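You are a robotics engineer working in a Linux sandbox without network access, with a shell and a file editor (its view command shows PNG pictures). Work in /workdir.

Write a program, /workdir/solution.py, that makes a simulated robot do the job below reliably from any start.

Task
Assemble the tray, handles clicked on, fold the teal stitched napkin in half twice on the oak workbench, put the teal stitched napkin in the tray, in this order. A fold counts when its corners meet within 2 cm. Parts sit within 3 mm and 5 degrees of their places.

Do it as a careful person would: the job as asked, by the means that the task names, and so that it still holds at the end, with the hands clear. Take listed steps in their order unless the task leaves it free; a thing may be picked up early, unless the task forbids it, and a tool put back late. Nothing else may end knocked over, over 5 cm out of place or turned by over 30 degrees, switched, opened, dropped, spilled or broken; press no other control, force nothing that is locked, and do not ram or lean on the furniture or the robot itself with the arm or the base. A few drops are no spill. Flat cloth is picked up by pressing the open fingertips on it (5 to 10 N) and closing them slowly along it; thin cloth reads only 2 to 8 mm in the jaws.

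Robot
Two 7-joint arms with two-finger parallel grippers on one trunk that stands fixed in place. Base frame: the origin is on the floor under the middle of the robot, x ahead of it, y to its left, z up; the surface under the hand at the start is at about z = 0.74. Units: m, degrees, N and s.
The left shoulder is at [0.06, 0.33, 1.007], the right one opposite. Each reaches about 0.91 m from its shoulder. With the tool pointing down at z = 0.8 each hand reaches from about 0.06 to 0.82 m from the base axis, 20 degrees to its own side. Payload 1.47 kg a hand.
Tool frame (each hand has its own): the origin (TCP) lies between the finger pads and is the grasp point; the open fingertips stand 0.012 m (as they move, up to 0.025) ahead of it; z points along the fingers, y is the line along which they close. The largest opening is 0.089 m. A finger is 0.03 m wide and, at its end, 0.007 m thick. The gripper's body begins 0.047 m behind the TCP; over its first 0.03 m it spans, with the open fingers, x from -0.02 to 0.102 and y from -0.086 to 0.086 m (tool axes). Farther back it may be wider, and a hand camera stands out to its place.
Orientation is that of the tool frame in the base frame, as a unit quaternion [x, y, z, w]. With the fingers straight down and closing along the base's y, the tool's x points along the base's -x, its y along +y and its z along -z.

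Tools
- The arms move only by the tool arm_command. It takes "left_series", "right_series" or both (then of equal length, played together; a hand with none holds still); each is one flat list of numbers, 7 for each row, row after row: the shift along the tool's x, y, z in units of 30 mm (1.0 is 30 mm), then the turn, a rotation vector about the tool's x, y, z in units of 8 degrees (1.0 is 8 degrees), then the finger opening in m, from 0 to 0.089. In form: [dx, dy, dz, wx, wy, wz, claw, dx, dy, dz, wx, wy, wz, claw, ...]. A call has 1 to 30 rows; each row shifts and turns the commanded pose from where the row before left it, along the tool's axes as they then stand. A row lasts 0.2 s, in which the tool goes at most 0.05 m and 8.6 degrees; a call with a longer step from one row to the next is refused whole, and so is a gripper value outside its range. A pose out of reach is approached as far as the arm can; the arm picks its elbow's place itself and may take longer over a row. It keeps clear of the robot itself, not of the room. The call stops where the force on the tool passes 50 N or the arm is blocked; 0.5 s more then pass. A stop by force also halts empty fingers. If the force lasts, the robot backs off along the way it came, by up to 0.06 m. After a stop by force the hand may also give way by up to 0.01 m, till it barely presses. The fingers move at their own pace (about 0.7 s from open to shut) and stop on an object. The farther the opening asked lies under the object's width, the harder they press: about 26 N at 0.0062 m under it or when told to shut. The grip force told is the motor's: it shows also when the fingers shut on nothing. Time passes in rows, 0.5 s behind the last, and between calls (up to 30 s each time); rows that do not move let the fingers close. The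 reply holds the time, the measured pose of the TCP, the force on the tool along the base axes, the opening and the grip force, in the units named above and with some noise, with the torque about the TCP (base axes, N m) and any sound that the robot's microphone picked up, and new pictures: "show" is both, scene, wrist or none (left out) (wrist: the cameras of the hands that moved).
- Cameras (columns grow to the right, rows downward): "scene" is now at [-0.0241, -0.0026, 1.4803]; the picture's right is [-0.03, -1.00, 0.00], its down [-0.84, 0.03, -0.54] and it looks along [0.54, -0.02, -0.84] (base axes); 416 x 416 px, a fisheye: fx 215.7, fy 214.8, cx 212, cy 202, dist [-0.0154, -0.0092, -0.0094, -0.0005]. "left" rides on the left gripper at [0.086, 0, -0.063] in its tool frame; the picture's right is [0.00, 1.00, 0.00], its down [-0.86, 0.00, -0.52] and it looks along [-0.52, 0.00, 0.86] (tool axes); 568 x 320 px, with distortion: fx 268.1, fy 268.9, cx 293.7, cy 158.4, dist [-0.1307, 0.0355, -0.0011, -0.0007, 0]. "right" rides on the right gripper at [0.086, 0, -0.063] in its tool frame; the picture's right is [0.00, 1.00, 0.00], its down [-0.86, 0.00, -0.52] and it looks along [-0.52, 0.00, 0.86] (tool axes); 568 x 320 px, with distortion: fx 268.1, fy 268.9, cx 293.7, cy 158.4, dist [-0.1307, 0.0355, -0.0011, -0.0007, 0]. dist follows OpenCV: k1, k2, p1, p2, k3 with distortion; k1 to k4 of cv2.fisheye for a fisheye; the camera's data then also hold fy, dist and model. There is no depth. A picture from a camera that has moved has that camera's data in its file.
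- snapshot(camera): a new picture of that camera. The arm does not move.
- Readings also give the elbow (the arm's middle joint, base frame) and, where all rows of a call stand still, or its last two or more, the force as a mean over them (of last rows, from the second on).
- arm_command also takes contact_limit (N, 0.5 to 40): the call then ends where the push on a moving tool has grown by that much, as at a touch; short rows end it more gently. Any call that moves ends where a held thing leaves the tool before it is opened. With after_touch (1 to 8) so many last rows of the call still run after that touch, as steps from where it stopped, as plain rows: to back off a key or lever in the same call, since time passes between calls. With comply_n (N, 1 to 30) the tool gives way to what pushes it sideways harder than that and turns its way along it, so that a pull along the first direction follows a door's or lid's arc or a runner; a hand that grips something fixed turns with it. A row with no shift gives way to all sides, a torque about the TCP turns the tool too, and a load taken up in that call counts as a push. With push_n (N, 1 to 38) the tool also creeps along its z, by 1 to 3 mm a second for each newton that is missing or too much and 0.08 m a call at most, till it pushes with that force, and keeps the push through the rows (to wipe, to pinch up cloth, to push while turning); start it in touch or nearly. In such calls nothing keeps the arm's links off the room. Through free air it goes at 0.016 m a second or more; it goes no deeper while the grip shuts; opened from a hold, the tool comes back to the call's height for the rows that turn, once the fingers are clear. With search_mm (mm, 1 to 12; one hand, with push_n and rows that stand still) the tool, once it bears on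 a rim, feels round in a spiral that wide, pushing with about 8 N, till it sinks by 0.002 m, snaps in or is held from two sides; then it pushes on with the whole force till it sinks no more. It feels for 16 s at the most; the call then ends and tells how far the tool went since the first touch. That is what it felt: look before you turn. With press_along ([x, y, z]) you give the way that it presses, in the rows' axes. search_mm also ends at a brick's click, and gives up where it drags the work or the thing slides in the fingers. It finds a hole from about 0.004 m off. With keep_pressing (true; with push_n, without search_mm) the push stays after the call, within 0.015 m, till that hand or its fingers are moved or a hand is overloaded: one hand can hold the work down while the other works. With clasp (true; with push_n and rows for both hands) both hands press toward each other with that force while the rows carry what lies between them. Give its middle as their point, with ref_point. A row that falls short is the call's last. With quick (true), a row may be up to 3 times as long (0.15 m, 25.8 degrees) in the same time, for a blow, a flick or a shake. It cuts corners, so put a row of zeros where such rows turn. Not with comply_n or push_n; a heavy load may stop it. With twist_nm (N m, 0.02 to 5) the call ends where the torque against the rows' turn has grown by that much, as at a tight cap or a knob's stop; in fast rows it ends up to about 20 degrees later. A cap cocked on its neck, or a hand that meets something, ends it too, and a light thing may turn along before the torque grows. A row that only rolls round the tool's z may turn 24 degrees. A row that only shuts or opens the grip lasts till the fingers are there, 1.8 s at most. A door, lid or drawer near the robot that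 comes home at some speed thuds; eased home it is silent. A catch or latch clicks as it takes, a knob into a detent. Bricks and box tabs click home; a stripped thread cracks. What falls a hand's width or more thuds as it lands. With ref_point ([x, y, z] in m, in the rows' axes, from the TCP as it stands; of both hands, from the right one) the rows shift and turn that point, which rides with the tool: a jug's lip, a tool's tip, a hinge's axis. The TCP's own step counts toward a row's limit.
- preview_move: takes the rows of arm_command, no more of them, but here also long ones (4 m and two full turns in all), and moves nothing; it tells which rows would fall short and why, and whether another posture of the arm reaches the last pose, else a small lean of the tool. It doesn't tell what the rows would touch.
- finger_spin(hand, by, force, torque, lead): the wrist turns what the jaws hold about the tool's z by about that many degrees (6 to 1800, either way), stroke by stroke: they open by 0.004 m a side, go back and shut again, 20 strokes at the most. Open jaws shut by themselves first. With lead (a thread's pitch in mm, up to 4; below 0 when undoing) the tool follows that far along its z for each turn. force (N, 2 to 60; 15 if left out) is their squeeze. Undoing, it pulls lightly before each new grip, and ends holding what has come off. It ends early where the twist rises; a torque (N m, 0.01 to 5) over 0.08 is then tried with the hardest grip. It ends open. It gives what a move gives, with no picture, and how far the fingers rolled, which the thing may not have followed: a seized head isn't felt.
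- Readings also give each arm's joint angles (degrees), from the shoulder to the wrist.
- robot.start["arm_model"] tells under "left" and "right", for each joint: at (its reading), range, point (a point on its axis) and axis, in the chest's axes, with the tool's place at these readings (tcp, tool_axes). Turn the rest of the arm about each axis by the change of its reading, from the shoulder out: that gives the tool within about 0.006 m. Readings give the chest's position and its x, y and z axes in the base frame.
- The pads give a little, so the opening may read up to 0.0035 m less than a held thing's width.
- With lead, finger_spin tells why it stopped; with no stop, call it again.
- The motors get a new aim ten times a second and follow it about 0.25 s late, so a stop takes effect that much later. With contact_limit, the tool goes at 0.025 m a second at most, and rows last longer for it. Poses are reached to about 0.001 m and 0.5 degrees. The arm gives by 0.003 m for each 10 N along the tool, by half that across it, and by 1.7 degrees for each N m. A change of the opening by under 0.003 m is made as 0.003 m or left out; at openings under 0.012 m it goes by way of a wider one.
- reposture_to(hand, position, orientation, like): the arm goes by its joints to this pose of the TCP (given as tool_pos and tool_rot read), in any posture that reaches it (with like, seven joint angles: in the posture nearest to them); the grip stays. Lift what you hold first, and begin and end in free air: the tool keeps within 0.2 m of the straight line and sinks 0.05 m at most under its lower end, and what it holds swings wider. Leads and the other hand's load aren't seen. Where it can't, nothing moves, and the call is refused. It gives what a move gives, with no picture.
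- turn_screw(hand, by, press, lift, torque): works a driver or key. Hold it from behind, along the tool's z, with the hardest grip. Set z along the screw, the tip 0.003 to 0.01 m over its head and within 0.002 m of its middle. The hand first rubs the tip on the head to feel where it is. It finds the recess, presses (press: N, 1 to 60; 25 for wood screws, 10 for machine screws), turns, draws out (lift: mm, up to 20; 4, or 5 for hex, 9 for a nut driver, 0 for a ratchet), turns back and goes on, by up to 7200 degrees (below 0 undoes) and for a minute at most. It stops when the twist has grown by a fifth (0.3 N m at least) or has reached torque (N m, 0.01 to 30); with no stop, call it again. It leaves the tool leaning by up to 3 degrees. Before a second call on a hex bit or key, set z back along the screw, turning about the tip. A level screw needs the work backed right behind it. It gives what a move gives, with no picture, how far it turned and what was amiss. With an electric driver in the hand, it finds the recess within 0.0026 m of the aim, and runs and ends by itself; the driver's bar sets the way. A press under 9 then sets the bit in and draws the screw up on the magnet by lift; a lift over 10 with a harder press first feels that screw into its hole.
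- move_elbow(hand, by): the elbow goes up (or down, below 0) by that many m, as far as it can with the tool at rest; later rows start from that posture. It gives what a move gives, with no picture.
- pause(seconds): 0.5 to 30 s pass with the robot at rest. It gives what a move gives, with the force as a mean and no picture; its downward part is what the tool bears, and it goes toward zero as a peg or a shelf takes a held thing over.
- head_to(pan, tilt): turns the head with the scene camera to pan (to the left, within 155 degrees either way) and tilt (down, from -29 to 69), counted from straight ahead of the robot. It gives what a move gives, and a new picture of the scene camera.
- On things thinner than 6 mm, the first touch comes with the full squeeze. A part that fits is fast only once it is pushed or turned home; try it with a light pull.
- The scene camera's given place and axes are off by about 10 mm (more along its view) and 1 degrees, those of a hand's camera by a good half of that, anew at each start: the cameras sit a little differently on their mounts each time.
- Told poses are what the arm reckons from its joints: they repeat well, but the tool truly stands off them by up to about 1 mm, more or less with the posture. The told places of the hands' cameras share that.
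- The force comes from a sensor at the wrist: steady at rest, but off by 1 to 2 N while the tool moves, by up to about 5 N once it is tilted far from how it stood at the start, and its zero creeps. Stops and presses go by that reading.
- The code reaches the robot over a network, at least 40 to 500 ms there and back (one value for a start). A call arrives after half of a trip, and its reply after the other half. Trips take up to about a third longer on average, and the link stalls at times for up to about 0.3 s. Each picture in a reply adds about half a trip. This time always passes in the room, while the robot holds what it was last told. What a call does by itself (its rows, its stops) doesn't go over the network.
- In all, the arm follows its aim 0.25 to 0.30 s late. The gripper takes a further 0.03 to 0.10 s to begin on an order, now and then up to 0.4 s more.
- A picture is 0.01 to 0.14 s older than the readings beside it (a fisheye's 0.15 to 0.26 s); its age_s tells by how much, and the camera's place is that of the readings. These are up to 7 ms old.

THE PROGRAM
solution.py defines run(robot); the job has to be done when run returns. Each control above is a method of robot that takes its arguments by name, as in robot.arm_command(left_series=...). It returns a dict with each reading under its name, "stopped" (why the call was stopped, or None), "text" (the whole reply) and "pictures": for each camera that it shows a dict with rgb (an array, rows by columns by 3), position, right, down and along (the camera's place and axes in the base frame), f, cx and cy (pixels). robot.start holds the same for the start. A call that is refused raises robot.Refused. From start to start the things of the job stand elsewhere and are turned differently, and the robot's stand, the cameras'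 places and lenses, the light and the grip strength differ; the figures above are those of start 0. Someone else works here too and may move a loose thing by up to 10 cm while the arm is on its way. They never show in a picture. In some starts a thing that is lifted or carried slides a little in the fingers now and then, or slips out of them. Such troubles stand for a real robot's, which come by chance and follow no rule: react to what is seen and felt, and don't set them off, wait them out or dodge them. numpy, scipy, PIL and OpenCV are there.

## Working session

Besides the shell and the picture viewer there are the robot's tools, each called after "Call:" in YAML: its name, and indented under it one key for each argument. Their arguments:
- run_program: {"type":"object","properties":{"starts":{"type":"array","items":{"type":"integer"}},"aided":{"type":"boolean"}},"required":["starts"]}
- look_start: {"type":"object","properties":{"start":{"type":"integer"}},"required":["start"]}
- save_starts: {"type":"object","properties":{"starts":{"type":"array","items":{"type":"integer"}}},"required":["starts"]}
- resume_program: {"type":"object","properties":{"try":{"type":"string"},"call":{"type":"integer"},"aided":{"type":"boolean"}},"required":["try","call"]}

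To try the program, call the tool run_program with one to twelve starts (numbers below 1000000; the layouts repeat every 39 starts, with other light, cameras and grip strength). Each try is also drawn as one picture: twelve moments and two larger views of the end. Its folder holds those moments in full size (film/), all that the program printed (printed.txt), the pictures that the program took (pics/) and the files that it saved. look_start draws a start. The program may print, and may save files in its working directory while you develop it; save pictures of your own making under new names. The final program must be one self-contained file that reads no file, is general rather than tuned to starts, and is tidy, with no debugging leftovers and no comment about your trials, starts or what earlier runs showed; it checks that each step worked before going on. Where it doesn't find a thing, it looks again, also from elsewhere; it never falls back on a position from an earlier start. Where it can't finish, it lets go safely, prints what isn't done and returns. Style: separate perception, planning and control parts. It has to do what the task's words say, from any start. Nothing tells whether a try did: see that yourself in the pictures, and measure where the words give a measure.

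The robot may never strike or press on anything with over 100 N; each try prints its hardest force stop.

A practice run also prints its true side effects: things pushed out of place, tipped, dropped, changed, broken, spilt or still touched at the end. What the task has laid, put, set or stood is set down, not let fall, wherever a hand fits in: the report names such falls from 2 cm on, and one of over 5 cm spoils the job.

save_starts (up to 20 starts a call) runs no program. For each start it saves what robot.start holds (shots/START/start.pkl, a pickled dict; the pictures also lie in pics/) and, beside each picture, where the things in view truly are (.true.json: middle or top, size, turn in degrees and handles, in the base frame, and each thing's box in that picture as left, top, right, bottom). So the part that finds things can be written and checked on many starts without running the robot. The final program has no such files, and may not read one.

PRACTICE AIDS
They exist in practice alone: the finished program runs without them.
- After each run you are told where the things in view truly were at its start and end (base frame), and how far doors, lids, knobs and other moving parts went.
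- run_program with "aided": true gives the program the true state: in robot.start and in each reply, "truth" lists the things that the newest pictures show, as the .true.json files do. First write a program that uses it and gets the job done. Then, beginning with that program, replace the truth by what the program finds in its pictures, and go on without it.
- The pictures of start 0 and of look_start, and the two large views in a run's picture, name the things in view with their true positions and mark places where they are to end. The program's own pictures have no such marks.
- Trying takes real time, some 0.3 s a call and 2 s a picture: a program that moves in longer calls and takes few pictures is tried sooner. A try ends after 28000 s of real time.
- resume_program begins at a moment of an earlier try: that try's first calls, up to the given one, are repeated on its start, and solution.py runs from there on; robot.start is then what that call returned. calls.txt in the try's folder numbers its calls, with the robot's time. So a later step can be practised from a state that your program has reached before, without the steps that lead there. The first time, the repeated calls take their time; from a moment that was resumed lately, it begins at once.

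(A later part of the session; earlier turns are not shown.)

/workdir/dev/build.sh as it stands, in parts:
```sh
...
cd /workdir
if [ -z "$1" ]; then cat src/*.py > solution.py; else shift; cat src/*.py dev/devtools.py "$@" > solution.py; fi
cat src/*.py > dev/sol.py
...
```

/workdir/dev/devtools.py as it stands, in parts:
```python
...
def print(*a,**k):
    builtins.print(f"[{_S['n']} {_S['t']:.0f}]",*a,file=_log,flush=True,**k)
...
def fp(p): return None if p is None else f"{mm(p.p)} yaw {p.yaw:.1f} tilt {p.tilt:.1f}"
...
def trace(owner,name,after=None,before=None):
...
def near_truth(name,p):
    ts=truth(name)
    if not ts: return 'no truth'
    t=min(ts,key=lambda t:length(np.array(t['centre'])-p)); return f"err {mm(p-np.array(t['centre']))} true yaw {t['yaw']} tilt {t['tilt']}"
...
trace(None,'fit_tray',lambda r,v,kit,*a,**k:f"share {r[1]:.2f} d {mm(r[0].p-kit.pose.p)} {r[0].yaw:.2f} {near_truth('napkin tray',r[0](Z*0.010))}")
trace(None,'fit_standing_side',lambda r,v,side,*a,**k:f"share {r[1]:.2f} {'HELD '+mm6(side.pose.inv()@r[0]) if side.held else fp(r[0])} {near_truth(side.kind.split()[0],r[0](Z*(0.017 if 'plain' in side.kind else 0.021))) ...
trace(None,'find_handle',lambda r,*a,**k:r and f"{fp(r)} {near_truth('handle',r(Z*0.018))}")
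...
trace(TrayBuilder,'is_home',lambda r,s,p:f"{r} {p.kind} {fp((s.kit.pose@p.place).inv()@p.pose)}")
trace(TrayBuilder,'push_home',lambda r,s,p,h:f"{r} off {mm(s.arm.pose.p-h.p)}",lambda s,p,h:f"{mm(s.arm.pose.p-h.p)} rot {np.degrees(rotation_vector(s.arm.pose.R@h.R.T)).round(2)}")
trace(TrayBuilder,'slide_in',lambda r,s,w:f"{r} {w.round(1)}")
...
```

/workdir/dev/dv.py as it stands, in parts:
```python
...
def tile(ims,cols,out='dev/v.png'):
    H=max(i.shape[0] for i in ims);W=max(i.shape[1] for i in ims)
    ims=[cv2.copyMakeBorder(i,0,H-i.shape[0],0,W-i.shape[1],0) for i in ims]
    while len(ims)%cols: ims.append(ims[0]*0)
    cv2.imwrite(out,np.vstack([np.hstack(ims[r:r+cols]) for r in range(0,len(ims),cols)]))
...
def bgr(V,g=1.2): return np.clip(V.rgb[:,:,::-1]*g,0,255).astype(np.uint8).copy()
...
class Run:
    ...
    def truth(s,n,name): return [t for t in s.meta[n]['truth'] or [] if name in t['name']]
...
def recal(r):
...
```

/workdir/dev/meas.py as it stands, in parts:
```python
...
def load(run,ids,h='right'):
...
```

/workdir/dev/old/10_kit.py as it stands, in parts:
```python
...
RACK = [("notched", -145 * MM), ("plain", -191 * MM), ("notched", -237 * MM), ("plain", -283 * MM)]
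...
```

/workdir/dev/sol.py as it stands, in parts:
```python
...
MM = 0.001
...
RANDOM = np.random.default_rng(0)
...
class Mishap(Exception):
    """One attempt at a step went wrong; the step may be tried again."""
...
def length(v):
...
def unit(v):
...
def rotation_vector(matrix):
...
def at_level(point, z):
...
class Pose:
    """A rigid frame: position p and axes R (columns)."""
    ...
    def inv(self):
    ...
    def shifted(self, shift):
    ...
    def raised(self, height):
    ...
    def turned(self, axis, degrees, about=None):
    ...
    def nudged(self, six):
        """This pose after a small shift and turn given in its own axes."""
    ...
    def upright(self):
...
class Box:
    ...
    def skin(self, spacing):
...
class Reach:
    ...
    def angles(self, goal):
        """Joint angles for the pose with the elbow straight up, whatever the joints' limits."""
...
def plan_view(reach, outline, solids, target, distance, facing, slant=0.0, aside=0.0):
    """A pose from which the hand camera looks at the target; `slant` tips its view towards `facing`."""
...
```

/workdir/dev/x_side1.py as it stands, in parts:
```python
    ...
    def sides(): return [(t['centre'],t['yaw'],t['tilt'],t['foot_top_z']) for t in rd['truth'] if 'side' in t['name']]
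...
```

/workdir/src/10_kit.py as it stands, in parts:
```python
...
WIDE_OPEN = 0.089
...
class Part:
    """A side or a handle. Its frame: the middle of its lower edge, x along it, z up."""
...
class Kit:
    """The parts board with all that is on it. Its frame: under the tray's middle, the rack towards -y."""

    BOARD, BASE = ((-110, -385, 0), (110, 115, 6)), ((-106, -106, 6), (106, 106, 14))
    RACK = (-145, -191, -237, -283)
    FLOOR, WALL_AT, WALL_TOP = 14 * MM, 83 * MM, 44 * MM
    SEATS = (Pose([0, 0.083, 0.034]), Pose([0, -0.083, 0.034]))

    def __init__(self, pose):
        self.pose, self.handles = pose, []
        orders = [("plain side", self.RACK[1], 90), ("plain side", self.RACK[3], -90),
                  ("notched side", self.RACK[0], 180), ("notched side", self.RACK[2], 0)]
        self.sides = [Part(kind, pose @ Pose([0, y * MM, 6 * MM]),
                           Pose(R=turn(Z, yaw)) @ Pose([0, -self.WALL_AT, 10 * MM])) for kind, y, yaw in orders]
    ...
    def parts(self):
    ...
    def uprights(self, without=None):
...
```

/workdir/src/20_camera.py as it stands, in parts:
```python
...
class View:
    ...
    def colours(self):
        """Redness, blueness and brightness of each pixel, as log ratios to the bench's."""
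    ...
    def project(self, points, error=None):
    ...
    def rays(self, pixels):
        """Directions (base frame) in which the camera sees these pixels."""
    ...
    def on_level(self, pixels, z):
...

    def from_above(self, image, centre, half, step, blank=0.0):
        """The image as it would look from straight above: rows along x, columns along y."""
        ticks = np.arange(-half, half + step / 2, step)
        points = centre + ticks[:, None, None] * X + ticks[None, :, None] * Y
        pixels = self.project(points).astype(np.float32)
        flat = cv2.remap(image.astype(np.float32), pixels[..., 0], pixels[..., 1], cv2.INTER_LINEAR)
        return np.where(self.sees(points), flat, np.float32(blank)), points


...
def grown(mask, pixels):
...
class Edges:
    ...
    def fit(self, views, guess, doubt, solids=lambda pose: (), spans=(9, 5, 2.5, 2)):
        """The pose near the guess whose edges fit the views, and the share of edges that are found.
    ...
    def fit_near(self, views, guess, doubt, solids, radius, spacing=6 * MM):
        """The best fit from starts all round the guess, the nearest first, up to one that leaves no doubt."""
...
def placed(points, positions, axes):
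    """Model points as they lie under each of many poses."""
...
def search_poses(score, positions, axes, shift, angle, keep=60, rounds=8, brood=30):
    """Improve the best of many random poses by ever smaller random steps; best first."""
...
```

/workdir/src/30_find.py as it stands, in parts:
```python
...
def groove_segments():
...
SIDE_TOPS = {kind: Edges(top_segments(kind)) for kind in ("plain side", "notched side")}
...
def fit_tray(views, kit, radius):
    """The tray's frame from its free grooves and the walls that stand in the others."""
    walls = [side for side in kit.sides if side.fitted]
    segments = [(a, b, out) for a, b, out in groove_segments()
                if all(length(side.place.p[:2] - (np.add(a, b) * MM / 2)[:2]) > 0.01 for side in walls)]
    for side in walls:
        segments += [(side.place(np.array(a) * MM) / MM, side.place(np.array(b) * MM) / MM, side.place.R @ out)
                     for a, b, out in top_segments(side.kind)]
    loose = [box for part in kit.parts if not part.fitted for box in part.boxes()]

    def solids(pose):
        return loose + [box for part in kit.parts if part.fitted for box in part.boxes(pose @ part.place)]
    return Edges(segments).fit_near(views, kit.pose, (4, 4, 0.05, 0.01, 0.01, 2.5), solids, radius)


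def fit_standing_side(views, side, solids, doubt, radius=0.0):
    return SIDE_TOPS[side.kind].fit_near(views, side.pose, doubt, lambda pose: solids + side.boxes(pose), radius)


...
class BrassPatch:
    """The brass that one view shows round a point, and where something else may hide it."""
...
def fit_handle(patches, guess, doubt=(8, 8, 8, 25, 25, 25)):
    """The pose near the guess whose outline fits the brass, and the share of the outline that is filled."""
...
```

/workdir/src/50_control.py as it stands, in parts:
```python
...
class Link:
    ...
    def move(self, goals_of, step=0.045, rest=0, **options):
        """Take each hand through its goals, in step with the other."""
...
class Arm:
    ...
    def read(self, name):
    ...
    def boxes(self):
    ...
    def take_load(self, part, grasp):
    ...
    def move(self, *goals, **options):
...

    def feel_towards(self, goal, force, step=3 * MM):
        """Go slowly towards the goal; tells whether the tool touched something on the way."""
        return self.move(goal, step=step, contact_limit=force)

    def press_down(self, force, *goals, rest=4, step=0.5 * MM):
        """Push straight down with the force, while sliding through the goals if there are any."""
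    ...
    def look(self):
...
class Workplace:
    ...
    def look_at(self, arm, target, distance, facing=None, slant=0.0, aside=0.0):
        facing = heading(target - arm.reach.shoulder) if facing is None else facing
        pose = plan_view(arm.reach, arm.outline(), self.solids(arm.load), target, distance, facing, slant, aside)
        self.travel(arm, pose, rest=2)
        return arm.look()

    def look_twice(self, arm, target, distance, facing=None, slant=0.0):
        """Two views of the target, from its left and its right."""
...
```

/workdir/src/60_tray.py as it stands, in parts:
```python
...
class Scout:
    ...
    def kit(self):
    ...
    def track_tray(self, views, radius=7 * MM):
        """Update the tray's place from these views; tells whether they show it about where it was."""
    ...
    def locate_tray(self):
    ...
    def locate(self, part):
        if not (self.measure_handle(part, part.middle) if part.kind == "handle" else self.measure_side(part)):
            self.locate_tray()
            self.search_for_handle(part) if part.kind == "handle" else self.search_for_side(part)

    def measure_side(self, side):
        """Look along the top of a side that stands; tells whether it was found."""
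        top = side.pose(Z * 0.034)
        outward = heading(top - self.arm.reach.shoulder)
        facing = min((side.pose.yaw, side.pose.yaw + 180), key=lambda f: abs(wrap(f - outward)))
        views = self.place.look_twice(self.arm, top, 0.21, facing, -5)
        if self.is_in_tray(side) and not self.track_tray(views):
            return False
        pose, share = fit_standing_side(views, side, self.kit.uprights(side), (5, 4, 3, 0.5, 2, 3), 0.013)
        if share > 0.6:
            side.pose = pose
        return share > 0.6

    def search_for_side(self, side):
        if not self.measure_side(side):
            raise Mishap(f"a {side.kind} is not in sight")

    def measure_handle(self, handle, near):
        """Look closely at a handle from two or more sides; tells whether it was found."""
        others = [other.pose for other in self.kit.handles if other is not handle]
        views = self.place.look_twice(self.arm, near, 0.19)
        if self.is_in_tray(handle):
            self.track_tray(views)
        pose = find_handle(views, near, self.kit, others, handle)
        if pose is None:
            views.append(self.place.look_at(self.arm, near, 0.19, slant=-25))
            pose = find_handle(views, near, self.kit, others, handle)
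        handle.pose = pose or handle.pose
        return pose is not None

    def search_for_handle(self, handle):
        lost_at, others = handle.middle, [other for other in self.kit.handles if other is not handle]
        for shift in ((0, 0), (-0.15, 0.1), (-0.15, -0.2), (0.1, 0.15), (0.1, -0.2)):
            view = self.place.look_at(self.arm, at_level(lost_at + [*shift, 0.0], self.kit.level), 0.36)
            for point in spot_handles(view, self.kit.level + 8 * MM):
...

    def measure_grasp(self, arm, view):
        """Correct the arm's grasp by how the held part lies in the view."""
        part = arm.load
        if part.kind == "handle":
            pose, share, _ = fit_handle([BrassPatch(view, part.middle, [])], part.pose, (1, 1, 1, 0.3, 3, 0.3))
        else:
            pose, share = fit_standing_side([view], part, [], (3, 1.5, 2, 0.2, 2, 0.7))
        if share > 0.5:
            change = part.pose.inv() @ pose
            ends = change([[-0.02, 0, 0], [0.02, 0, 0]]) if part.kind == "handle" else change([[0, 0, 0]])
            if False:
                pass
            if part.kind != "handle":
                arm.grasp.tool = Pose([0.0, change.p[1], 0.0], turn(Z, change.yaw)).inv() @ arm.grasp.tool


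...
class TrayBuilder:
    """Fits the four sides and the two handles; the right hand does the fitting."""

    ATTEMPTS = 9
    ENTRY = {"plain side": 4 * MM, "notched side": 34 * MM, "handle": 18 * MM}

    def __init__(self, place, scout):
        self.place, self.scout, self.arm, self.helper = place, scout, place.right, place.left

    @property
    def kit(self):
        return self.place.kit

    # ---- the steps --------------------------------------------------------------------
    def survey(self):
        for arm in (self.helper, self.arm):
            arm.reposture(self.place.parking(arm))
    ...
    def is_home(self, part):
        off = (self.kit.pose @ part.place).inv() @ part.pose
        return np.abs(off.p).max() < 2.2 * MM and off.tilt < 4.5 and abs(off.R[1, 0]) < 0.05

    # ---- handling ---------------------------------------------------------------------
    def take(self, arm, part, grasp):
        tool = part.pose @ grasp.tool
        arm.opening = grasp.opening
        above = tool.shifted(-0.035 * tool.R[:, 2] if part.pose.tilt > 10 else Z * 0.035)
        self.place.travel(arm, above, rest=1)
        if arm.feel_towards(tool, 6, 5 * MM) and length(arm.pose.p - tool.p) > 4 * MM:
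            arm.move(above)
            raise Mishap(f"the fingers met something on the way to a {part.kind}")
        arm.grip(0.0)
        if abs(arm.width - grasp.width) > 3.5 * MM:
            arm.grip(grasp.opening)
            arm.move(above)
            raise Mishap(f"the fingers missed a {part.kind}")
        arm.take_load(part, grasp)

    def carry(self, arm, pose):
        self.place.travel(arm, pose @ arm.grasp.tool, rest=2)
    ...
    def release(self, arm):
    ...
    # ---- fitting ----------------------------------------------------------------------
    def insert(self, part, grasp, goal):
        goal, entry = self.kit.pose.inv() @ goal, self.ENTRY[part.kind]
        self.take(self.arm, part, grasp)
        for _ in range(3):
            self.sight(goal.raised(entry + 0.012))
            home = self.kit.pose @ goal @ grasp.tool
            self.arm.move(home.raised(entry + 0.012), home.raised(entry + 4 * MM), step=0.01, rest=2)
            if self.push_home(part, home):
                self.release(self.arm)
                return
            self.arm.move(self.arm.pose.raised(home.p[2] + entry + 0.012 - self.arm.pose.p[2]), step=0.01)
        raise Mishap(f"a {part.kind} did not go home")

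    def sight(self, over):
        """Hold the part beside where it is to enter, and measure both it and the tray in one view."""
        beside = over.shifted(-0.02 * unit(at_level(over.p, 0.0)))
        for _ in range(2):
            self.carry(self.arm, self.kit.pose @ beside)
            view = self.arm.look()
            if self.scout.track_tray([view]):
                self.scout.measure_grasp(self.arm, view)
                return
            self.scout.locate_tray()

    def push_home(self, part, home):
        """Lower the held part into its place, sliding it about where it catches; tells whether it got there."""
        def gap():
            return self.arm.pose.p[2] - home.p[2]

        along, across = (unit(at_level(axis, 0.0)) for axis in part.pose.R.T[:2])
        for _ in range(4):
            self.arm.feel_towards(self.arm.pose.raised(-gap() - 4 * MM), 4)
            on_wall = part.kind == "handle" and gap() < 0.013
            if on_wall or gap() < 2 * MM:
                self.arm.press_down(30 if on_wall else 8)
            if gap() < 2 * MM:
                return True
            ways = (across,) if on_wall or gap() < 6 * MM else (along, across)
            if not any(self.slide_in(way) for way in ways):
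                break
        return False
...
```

View /workdir/dev/v.png

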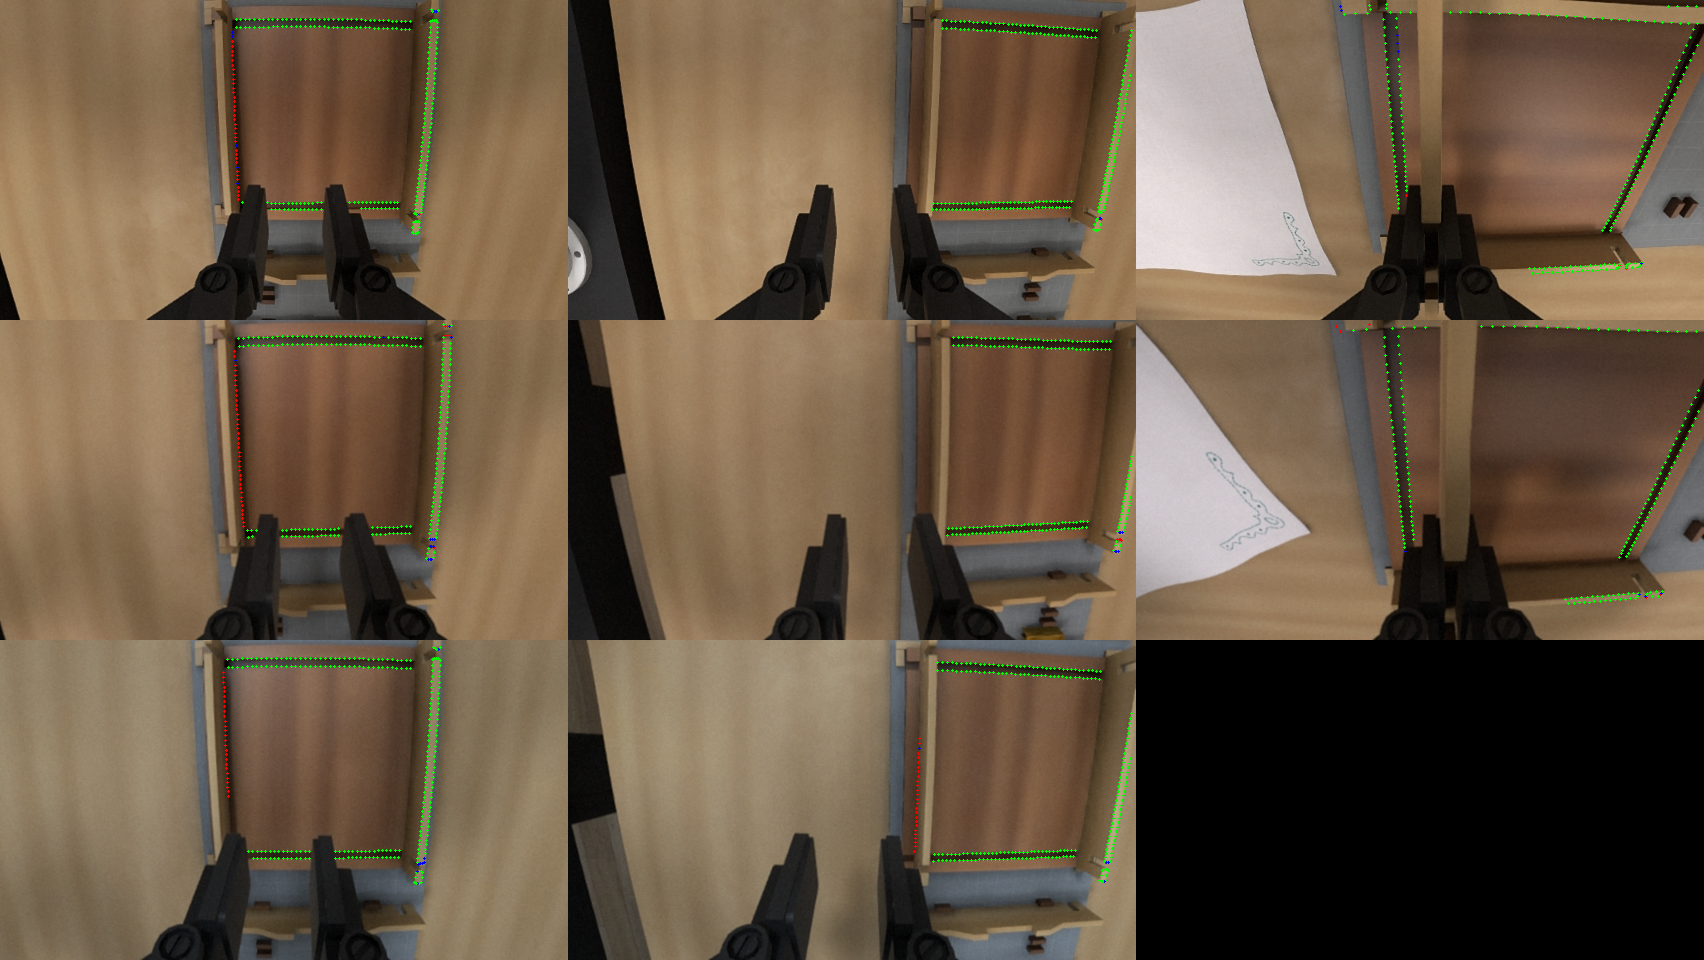

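```bash
cd /workdir; python3 - <<'E'
def sub(f,a,b,cnt=1):
    s=open(f).read(); assert s.count(a)>=1,(f,a[:60]); open(f,'w').write(s.replace(a,b,cnt))
def between(f,a,b,new):
    s=open(f).read(); i=s.index(a); j=s.index(b,i) if b else len(s); open(f,'w').write(s[:i]+new+s[j:])
f='src/30_find.py'
sub(f,'''    segments = [(a, b, out) for a, b, out in groove_segments()
                if all(length(side.place.p[:2] - (np.add(a, b) * MM / 2)[:2]) > 0.01 for side in walls)]
''','''    feet = [kit.pose.inv()(side.pose.p) for side in kit.sides]
    segments = [(a, b, out) for a, b, out in groove_segments()
                if all(length(foot - np.add(a, b) * MM / 2) > 0.014 for foot in feet)]
''')
between(f,'def fit_standing_side(','\n\n# ====','''def fit_standing_side(views, side, kit):
    """The pose of a side that stands about where it is thought to, and the share of its edges that are found."""
    solids, edges = kit.uprights(side), SIDE_TOPS[side.kind]
    pose, share = edges.fit_near(views, side.pose.upright(), (5, 4, 3, 0.01, 2, 3), lambda at: solids + side.boxes(at), 0.013)
    floor = min(kit.level + np.array(Kit.LEVELS) * MM, key=lambda level: abs(level - MM - pose.p[2]))
    if pose.tilt < 0.8 and abs(floor - MM - pose.p[2]) < 2.5 * MM:
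        standing = Pose(at_level(pose.p, floor), pose.upright().R)
        pose, _ = edges.fit(views, standing, (2, 2, 0.01, 0.01, 0.01, 1), lambda at: solids + side.boxes(at), (3, 2))
    return pose, share


def side_outline(kind):
    """Points round both faces of a side, and the direction of its edge at each."""
    if kind == "plain side":
        corners = [(0, 0), (98, 0), (98, 34), (86.3, 34), (86.3, 17), (79.7, 17), (79.7, 34), (0, 34)]
    else:
        corners = [(0, 0), (79.7, 0), (79.7, 17), (86.3, 17), (86.3, 0), (98, 0), (98, 34), (58, 34), (35, 42),
                   (22.5, 42), (22.5, 34), (0, 34)]
    points, along = [], []
    for (a, b), way, y in itertools.product(zip(corners, corners[1:]), (-1, 1), (-3, 3)):
        a, b = (np.array([way * x, y, z]) * MM for x, z in (a, b))
        count = int(np.ceil(length(b - a) / 0.021))
        points += [a + (b - a) * (k + 0.5) / count for k in range(count)]
        along += [unit(b - a)] * count
    return np.array(points), np.array(along)


class EdgeField:
    """The edges in a view that nothing known accounts for, with their directions as doubled angles."""

    def __init__(self, view, kit, without):
        self.view = view
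        red, blue, light = view.colours()
        slopes = [cv2.Sobel(image, cv2.CV_32F, 1, 0) + 1j * cv2.Sobel(image, cv2.CV_32F, 0, 1)
                  for image in (cv2.GaussianBlur(channel, (0, 0), 0.7) for channel in (light, blue - red))]
        doubled = -sum(slope ** 2 for slope in slopes)
        self.raw = doubled / (np.abs(doubled) + 8 * np.median(np.abs(doubled)))
        self.known = grown((light > 0.25) & (blue > 0.2), 3)
        self.known[:3] = self.known[-3:] = self.known[:, :3] = self.known[:, -3:] = True
        for box in [*kit.uprights(without), *view.fingers]:
            self.known |= grown(view.silhouette(box), 3 if box in view.fingers else 1)
        lines = [(a, b) for a, b, _ in groove_segments()] + [
            edge for (x, y0, y1, z) in ((110, -385, 115, 3), (98, -98, 98, 10), (103, -103, 103, 10))
            for edge in itertools.pairwise([(x, y0, z), (x, y1, z), (-x, y1, z), (-x, y0, z), (x, y0, z)])]
        drawn = np.zeros(self.known.shape, np.uint8)
        for a, b in lines:
            cv2.polylines(drawn, [np.round(view.project(kit.pose(np.linspace(a, b, 20) * MM))).astype(np.int32)], False, 1, 5)
        self.known |= drawn > 0
        self.smooth(1.0)

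    def smooth(self, blur):
        free = np.where(self.known, 0, self.raw)
        self.field = cv2.GaussianBlur(free.real, (0, 0), blur) + 1j * cv2.GaussianBlur(free.imag, (0, 0), blur)

    def support(self, points, ahead):
        """How strongly the view shows an edge at each point, running towards the point ahead of it."""
        pixels = self.view.project(points)
        step = (self.view.project(ahead) - pixels) @ [1, 1j]
        column, row = np.moveaxis(np.clip(np.round(pixels), 0, [self.view.width - 1, self.view.height - 1]).astype(int), -1, 0)
        return (self.field[row, column] * np.conj(step / (np.abs(step) + 1e-9)) ** 2).real

    def lines(self, count, level):
        """Random lines in space that would show as the view's straight edges: a point and a direction for each."""
        self.smooth(4.0)
        weights = np.abs(self.field).ravel().astype(float) ** 4 * np.abs(self.raw.ravel()) + 1e-15
        row, column = np.unravel_index(RANDOM.choice(len(weights), count, p=weights / weights.sum()), self.field.shape)
        angle, pixels = np.angle(self.field[row, column]) / 2, np.c_[column, row].astype(float)
        points = self.view.on_level(pixels, level + RANDOM.uniform(0.0, 0.065, count))
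        across = np.cross(points - self.view.eye, self.view.rays(pixels + np.c_[np.cos(angle), np.sin(angle)]))
        pitch = RANDOM.normal(0.0, 0.12, count) * RANDOM.integers(0, 2, count)
        return points, unit(unit(np.cross(across, Z)) + pitch[:, None] * unit(np.cross(across, np.cross(across, Z))))


def find_side(views, side, kit):
    """The pose of a side that lies or leans in any way, and how well the views show it."""
    fields, count = [EdgeField(view, kit, side) for view in views], 8000
    points, along = side_outline(side.kind)
    starts, ways = (np.concatenate(v) for v in zip(*(field.lines(count, kit.level) for field in fields)))
    level = unit(np.cross(Z, ways))
    rolls = Rotation.from_rotvec(RANDOM.uniform(-2.0, 2.0, (len(ways), 1)) * X).as_matrix()
    axes = np.stack([ways, level, np.cross(ways, level)], -1) @ rolls
    positions = starts - np.einsum("nij,nj->ni", axes, RANDOM.choice(points[np.abs(along[:, 0]) > 0.99], len(ways)))
    chosen = slice(None, None, 3)

    def score(positions, axes):
        here, ahead = (placed(model[chosen], positions, axes) for model in (points, points + MM * along))
        sunk = np.maximum(kit.level - MM - here[..., 2].min(1), 0.0)
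        return sum(field.support(here, ahead).mean(1) for field in fields) / len(fields) - 20 * sunk

    for field in fields:
        field.smooth(2.5)
    poses = search_poses(score, positions, axes, np.array([12, 2, 2]) * MM, np.array([20, 1.5, 1.5]), rounds=4)[:20]
    poses += [pose.turned(pose.R[:, 0], 180, pose(side.centre)) for pose in poses]
    chosen = slice(None)
    for field in fields:
        field.smooth(0.8)
    positions, axes = np.array([pose.p for pose in poses]), np.array([pose.R for pose in poses])
    best = search_poses(score, positions, axes, np.array([6, 2, 2]) * MM, np.array([12, 1, 1]), rounds=10)[0]
    return best, score(best.p[None], best.R[None])[0]
''')
sub('src/10_kit.py','''    RACK = (-145, -191, -237, -283)
''','''    RACK, LEVELS = (-145, -191, -237, -283), (0, 6, 10, 14)
''')
sub('src/20_camera.py','''    def from_above(self''','''    def silhouette(self, box):
        mask, points = np.zeros((self.height, self.width), np.uint8), box.skin(0.05)
        pixels = self.project(points[self.pose().inv()(points)[:, 2] > 0.01])
        if len(pixels):
            cv2.fillConvexPoly(mask, cv2.convexHull(np.round(pixels).astype(np.int32)), 1)
        return mask

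    def from_above(self''')
f='src/50_control.py'
sub(f,'''        pose = plan_view(''','''        arm.opening = arm.opening if arm.load else WIDE_OPEN
        pose = plan_view(''')
sub(f,'''    def feel_towards(''','''    def line_up(self, goal):
        """Go to the goal and take out what is left of the error across the bench."""
        for _ in range(3):
            self.move(goal, step=0.012, rest=2)
            if np.abs(goal.p - self.pose.p)[:2].max() < 0.55 * MM:
                break

    def feel_towards(''')
f='src/60_tray.py'
sub(f,'''fit_standing_side(views, side, self.kit.uprights(side), (5, 4, 3, 0.5, 2, 3), 0.013)''','''fit_standing_side(views, side, self.kit)''')
between(f,'    def search_for_side(','    def measure_handle(','''    def search_for_side(self, side):
        """Look where the side was last, then where it may have got to."""
        lost_at = at_level(side.middle, self.kit.level)
        places = [lost_at, self.kit.pose([0.0, -0.2, 0.0]), self.kit.pose([0.0, 0.0, 0.0]), lost_at - 0.2 * X,
                  self.kit.pose([-0.2, -0.2, 0.0]), self.kit.pose([0.0, -0.45, 0.0])]
        for target in places:
            for distance in (0.36, 0.27):
                views = self.place.look_twice(self.arm, target, distance, slant=6)
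                views.append(self.place.look_at(self.arm, target, distance, slant=-22))
                pose, score = find_side(views, side, self.kit)
                if score < 0.12:
                    break
                target = pose(side.centre)
            if score > 0.2:
                side.pose = pose
                if pose.tilt < 10:
                    self.measure_side(side)
                return
        raise Mishap(f"a {side.kind} is not in sight")

''')
between(f,'    def measure_grasp(','\n\n# ====','''    def measure_grasp(self, view):
        """Correct the right hand's grasp on a handle by how that lies in the view."""
        handle = self.arm.load
        pose, share, _ = fit_handle([BrassPatch(view, handle.middle, [])], handle.pose, (1, 0.5, 1, 0.3, 3, 0.3))
''')
sub(f,'''        if not (self.measure_handle(part, part.middle) if part.kind == "handle" else self.measure_side(part)):
            self.locate_tray()
            self.search_for_handle(part) if part.kind == "handle" else self.search_for_side(part)
''','''        measure, search = ((self.measure_handle, self.search_for_handle) if part.kind == "handle"
                           else (self.measure_side, self.search_for_side))
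        if not measure(part):
            believed = self.kit.pose
            self.locate_tray()
            if length(self.kit.pose.p - believed.p) < 5 * MM or not measure(part):
                search(part)
''')
sub(f,'''    def measure_handle(self, handle, near):
        """Look closely at a handle from two or more sides; tells whether it was found."""
''','''    def measure_handle(self, handle, near=None):
        """Look closely at a handle from two or more sides; tells whether it was found."""
        near = handle.middle if near is None else near
''')
sub(f,'''        top = side.pose(Z * 0.034)
''','''        if side.pose.tilt > 25 or side.pose.p[2] > self.kit.level + 0.035:
            return False
        top = side.pose(Z * 0.034)
''')
sub(f,'''        return np.abs(off.p).max() < 2.2 * MM and off.tilt < 4.5 and abs(off.R[1, 0]) < 0.05
''','''        along, tilt = {"plain side": (1.6 * MM, 1.5), "notched side": (2.4 * MM, 1.5), "handle": (2.4 * MM, 8)}[part.kind]
        return np.all(np.abs(off.p) < [along, 2.2 * MM, 2 * MM]) and off.tilt < tilt and abs(off.R[1, 0]) < 0.07
''')
sub(f,'''        arm.take_load(part, grasp)

    def carry''','''        off = tool.inv() @ arm.pose
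        grasp.tool = grasp.tool.nudged(np.r_[off.p * [1, 0, 1], rotation_vector(off.R) * Y])
        arm.take_load(part, grasp)

    def carry''')
between(f,'    def insert(self',None,'''    def insert(self, part, grasp, goal):
        """Take the part and lower it into its place; where it catches, lift it and try just beside."""
        goal, entry = self.kit.pose.inv() @ goal, self.ENTRY[part.kind]
        self.take(self.arm, part, grasp)
        self.sight(goal.raised(entry + 0.012))
        home = self.kit.pose @ goal @ grasp.tool
        for along, across in self.TRIALS[part.kind]:
            aim = home.shifted(part.pose.upright().R @ [along * MM, across * MM, 0.0])
            self.arm.line_up(aim.raised(entry + 6 * MM))
            gap = self.push_home(part, aim)
            if gap < (2 if part.kind == "handle" else 9) * MM:
                self.release(self.arm)
                return
            self.arm.move(self.arm.pose.raised(entry + 6 * MM - gap), step=0.012)
        raise Mishap(f"a {part.kind} did not go home")

    def sight(self, over):
        """Hold the part beside where it is to enter, and measure the tray from there."""
        beside = over.shifted(-0.02 * unit(at_level(over.p, 0.0)))
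        for _ in range(2):
            self.carry(self.arm, self.kit.pose @ beside)
            view = self.arm.look()
            if self.scout.track_tray([view]):
                if self.arm.load.kind == "handle":
                    self.scout.measure_grasp(view)
                return
            self.scout.locate_tray()
        self.carry(self.arm, self.kit.pose @ beside)

    def push_home(self, part, home):
        """Lower the held part as far as it goes; gives how far it stays above its place."""
        def gap():
            return self.arm.pose.p[2] - home.p[2]

        for _ in range(4):
            self.arm.feel_towards(self.arm.pose.raised(-gap() - 3 * MM), 5)
            caught_at = gap()
            on_wall = part.kind == "handle" and caught_at < 0.013
            self.arm.press_down(30 if on_wall else 8 if caught_at < 9 * MM else 5)
            if gap() < 2 * MM:
                break
            if gap() > caught_at - 2 * MM and not (caught_at < 9 * MM and self.slide_in(part.pose.upright().R[:, 1])):
                break
        return gap()

    def slide_in(self, way):
        """Slide the held part to and fro under a light push; tells whether it sank."""
        level = self.arm.pose.p[2]
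        for shift in (2, -4, 6, -8, 4):
            self.arm.press_down(3, self.arm.pose.shifted(way * shift * MM), rest=2)
            if self.arm.pose.p[2] < level - 1.5 * MM:
                return True
        return False
''')
sub(f,'''"handle": 18 * MM}
''','''"handle": 18 * MM}
    CROSS = [(0, 0), (1.2, 0), (-1.2, 0), (0, 1.2), (0, -1.2), (1.2, 1.2), (-1.2, -1.2), (1.2, -1.2), (-1.2, 1.2),
             (2.4, 0), (-2.4, 0)]
    TRIALS = {"plain side": [(0, 0), (0, 0)], "notched side": CROSS, "handle": CROSS}
''')
f='dev/devtools.py'
between(f,"trace(None,'fit_standing_side'","\n","""trace(None,'fit_standing_side',lambda r,v,side,*a,**k:f"share {r[1]:.2f} {fp(r[0])} {near_truth(side.kind.split()[0],r[0](Z*(0.017 if 'plain' in side.kind else 0.021)))}")
trace(None,'find_side',lambda r,v,side,*a,**k:f"score {r[1]:.2f} {fp(r[0])} {near_truth(side.kind.split()[0],r[0](Z*(0.017 if 'plain' in side.kind else 0.021)))}")""")
sub(f,'''lambda r,s,p,h:f"{r} off''','''lambda r,s,p,h:f"off''')
E
dev/build.sh dev; cat > dev/t_side.py <<'E'
from dv import *
ims=[]
def show(r,ks,K,side):
    V=[r.view(k) for k in ks]; t=time.time(); p,sc=find_side(V,side,K); t=time.time()-t
    c=p(Z*(0.017 if 'plain' in side.kind else 0.021)); T=min(r.truth(ks[-1],side.kind.split()[0]),key=lambda t:length(t['centre']-c))
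    print(ks,f'score {sc:.2f}',(c-T['centre'])*1000,f"yaw {p.yaw:.1f} tilt {p.tilt:.1f} true {T['yaw']} {T['tilt']} {t:.1f}s")
    for v in V:
        im=bgr(v); F=EdgeField(v,K,side)
        for q in v.project(p(side_outline(side.kind)[0])): cv2.circle(im,tuple(np.round(q).astype(int).tolist()),1,(0,255,0),-1)
        g=cv2.cvtColor((np.abs(F.field)*255).astype(np.uint8),cv2.COLOR_GRAY2BGR); g[F.known]=(90,0,0)
        ims.append(np.vstack([im,g]))
if __name__=='__main__':
    r=recal(Run('035_start2')); K=r.kit; K.sides[0].fitted=True; K.sides[0].pose=K.pose@K.sides[0].place; K.handles=[Part(k,Pose(p,R)) for k,p,R,f in r.parts[4:]]
    show(r,(58,60,64),K,K.sides[1])
    r=recal(Run('035_start1')); K=r.kit
    show(r,(60,62,66),K,K.sides[0])
    tile(ims,3)
E
python3 dev/t_side.py
```

```text
(58, 60, 64) score 0.43 [ 1.22 -0.88 -0.47] yaw -163.0 tilt 49.5 true 17.0 49 0.4sTraceback (most recent call last):
  File "/workdir/dev/t_side.py", line 16, in <module>
    show(r,(60,62,66),K,K.sides[0])
    ~~~~^^^^^^^^^^^^^^^^^^^^^^^^^^^
  File "/workdir/dev/t_side.py", line 4, in show
    V=[r.view(k) for k in ks]; t=time.time(); p,sc=find_side(V,side,K); t=time.time()-t
       ~~~~~~^^^
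  File "/workdir/dev/dv.py", line 42, in view
    k,cam=s.files[n] if n else (0,cam); f=f'{s.d}/pics/{k:03d}_{cam}'
          ~~~~~~~^^^
KeyError: 60
```

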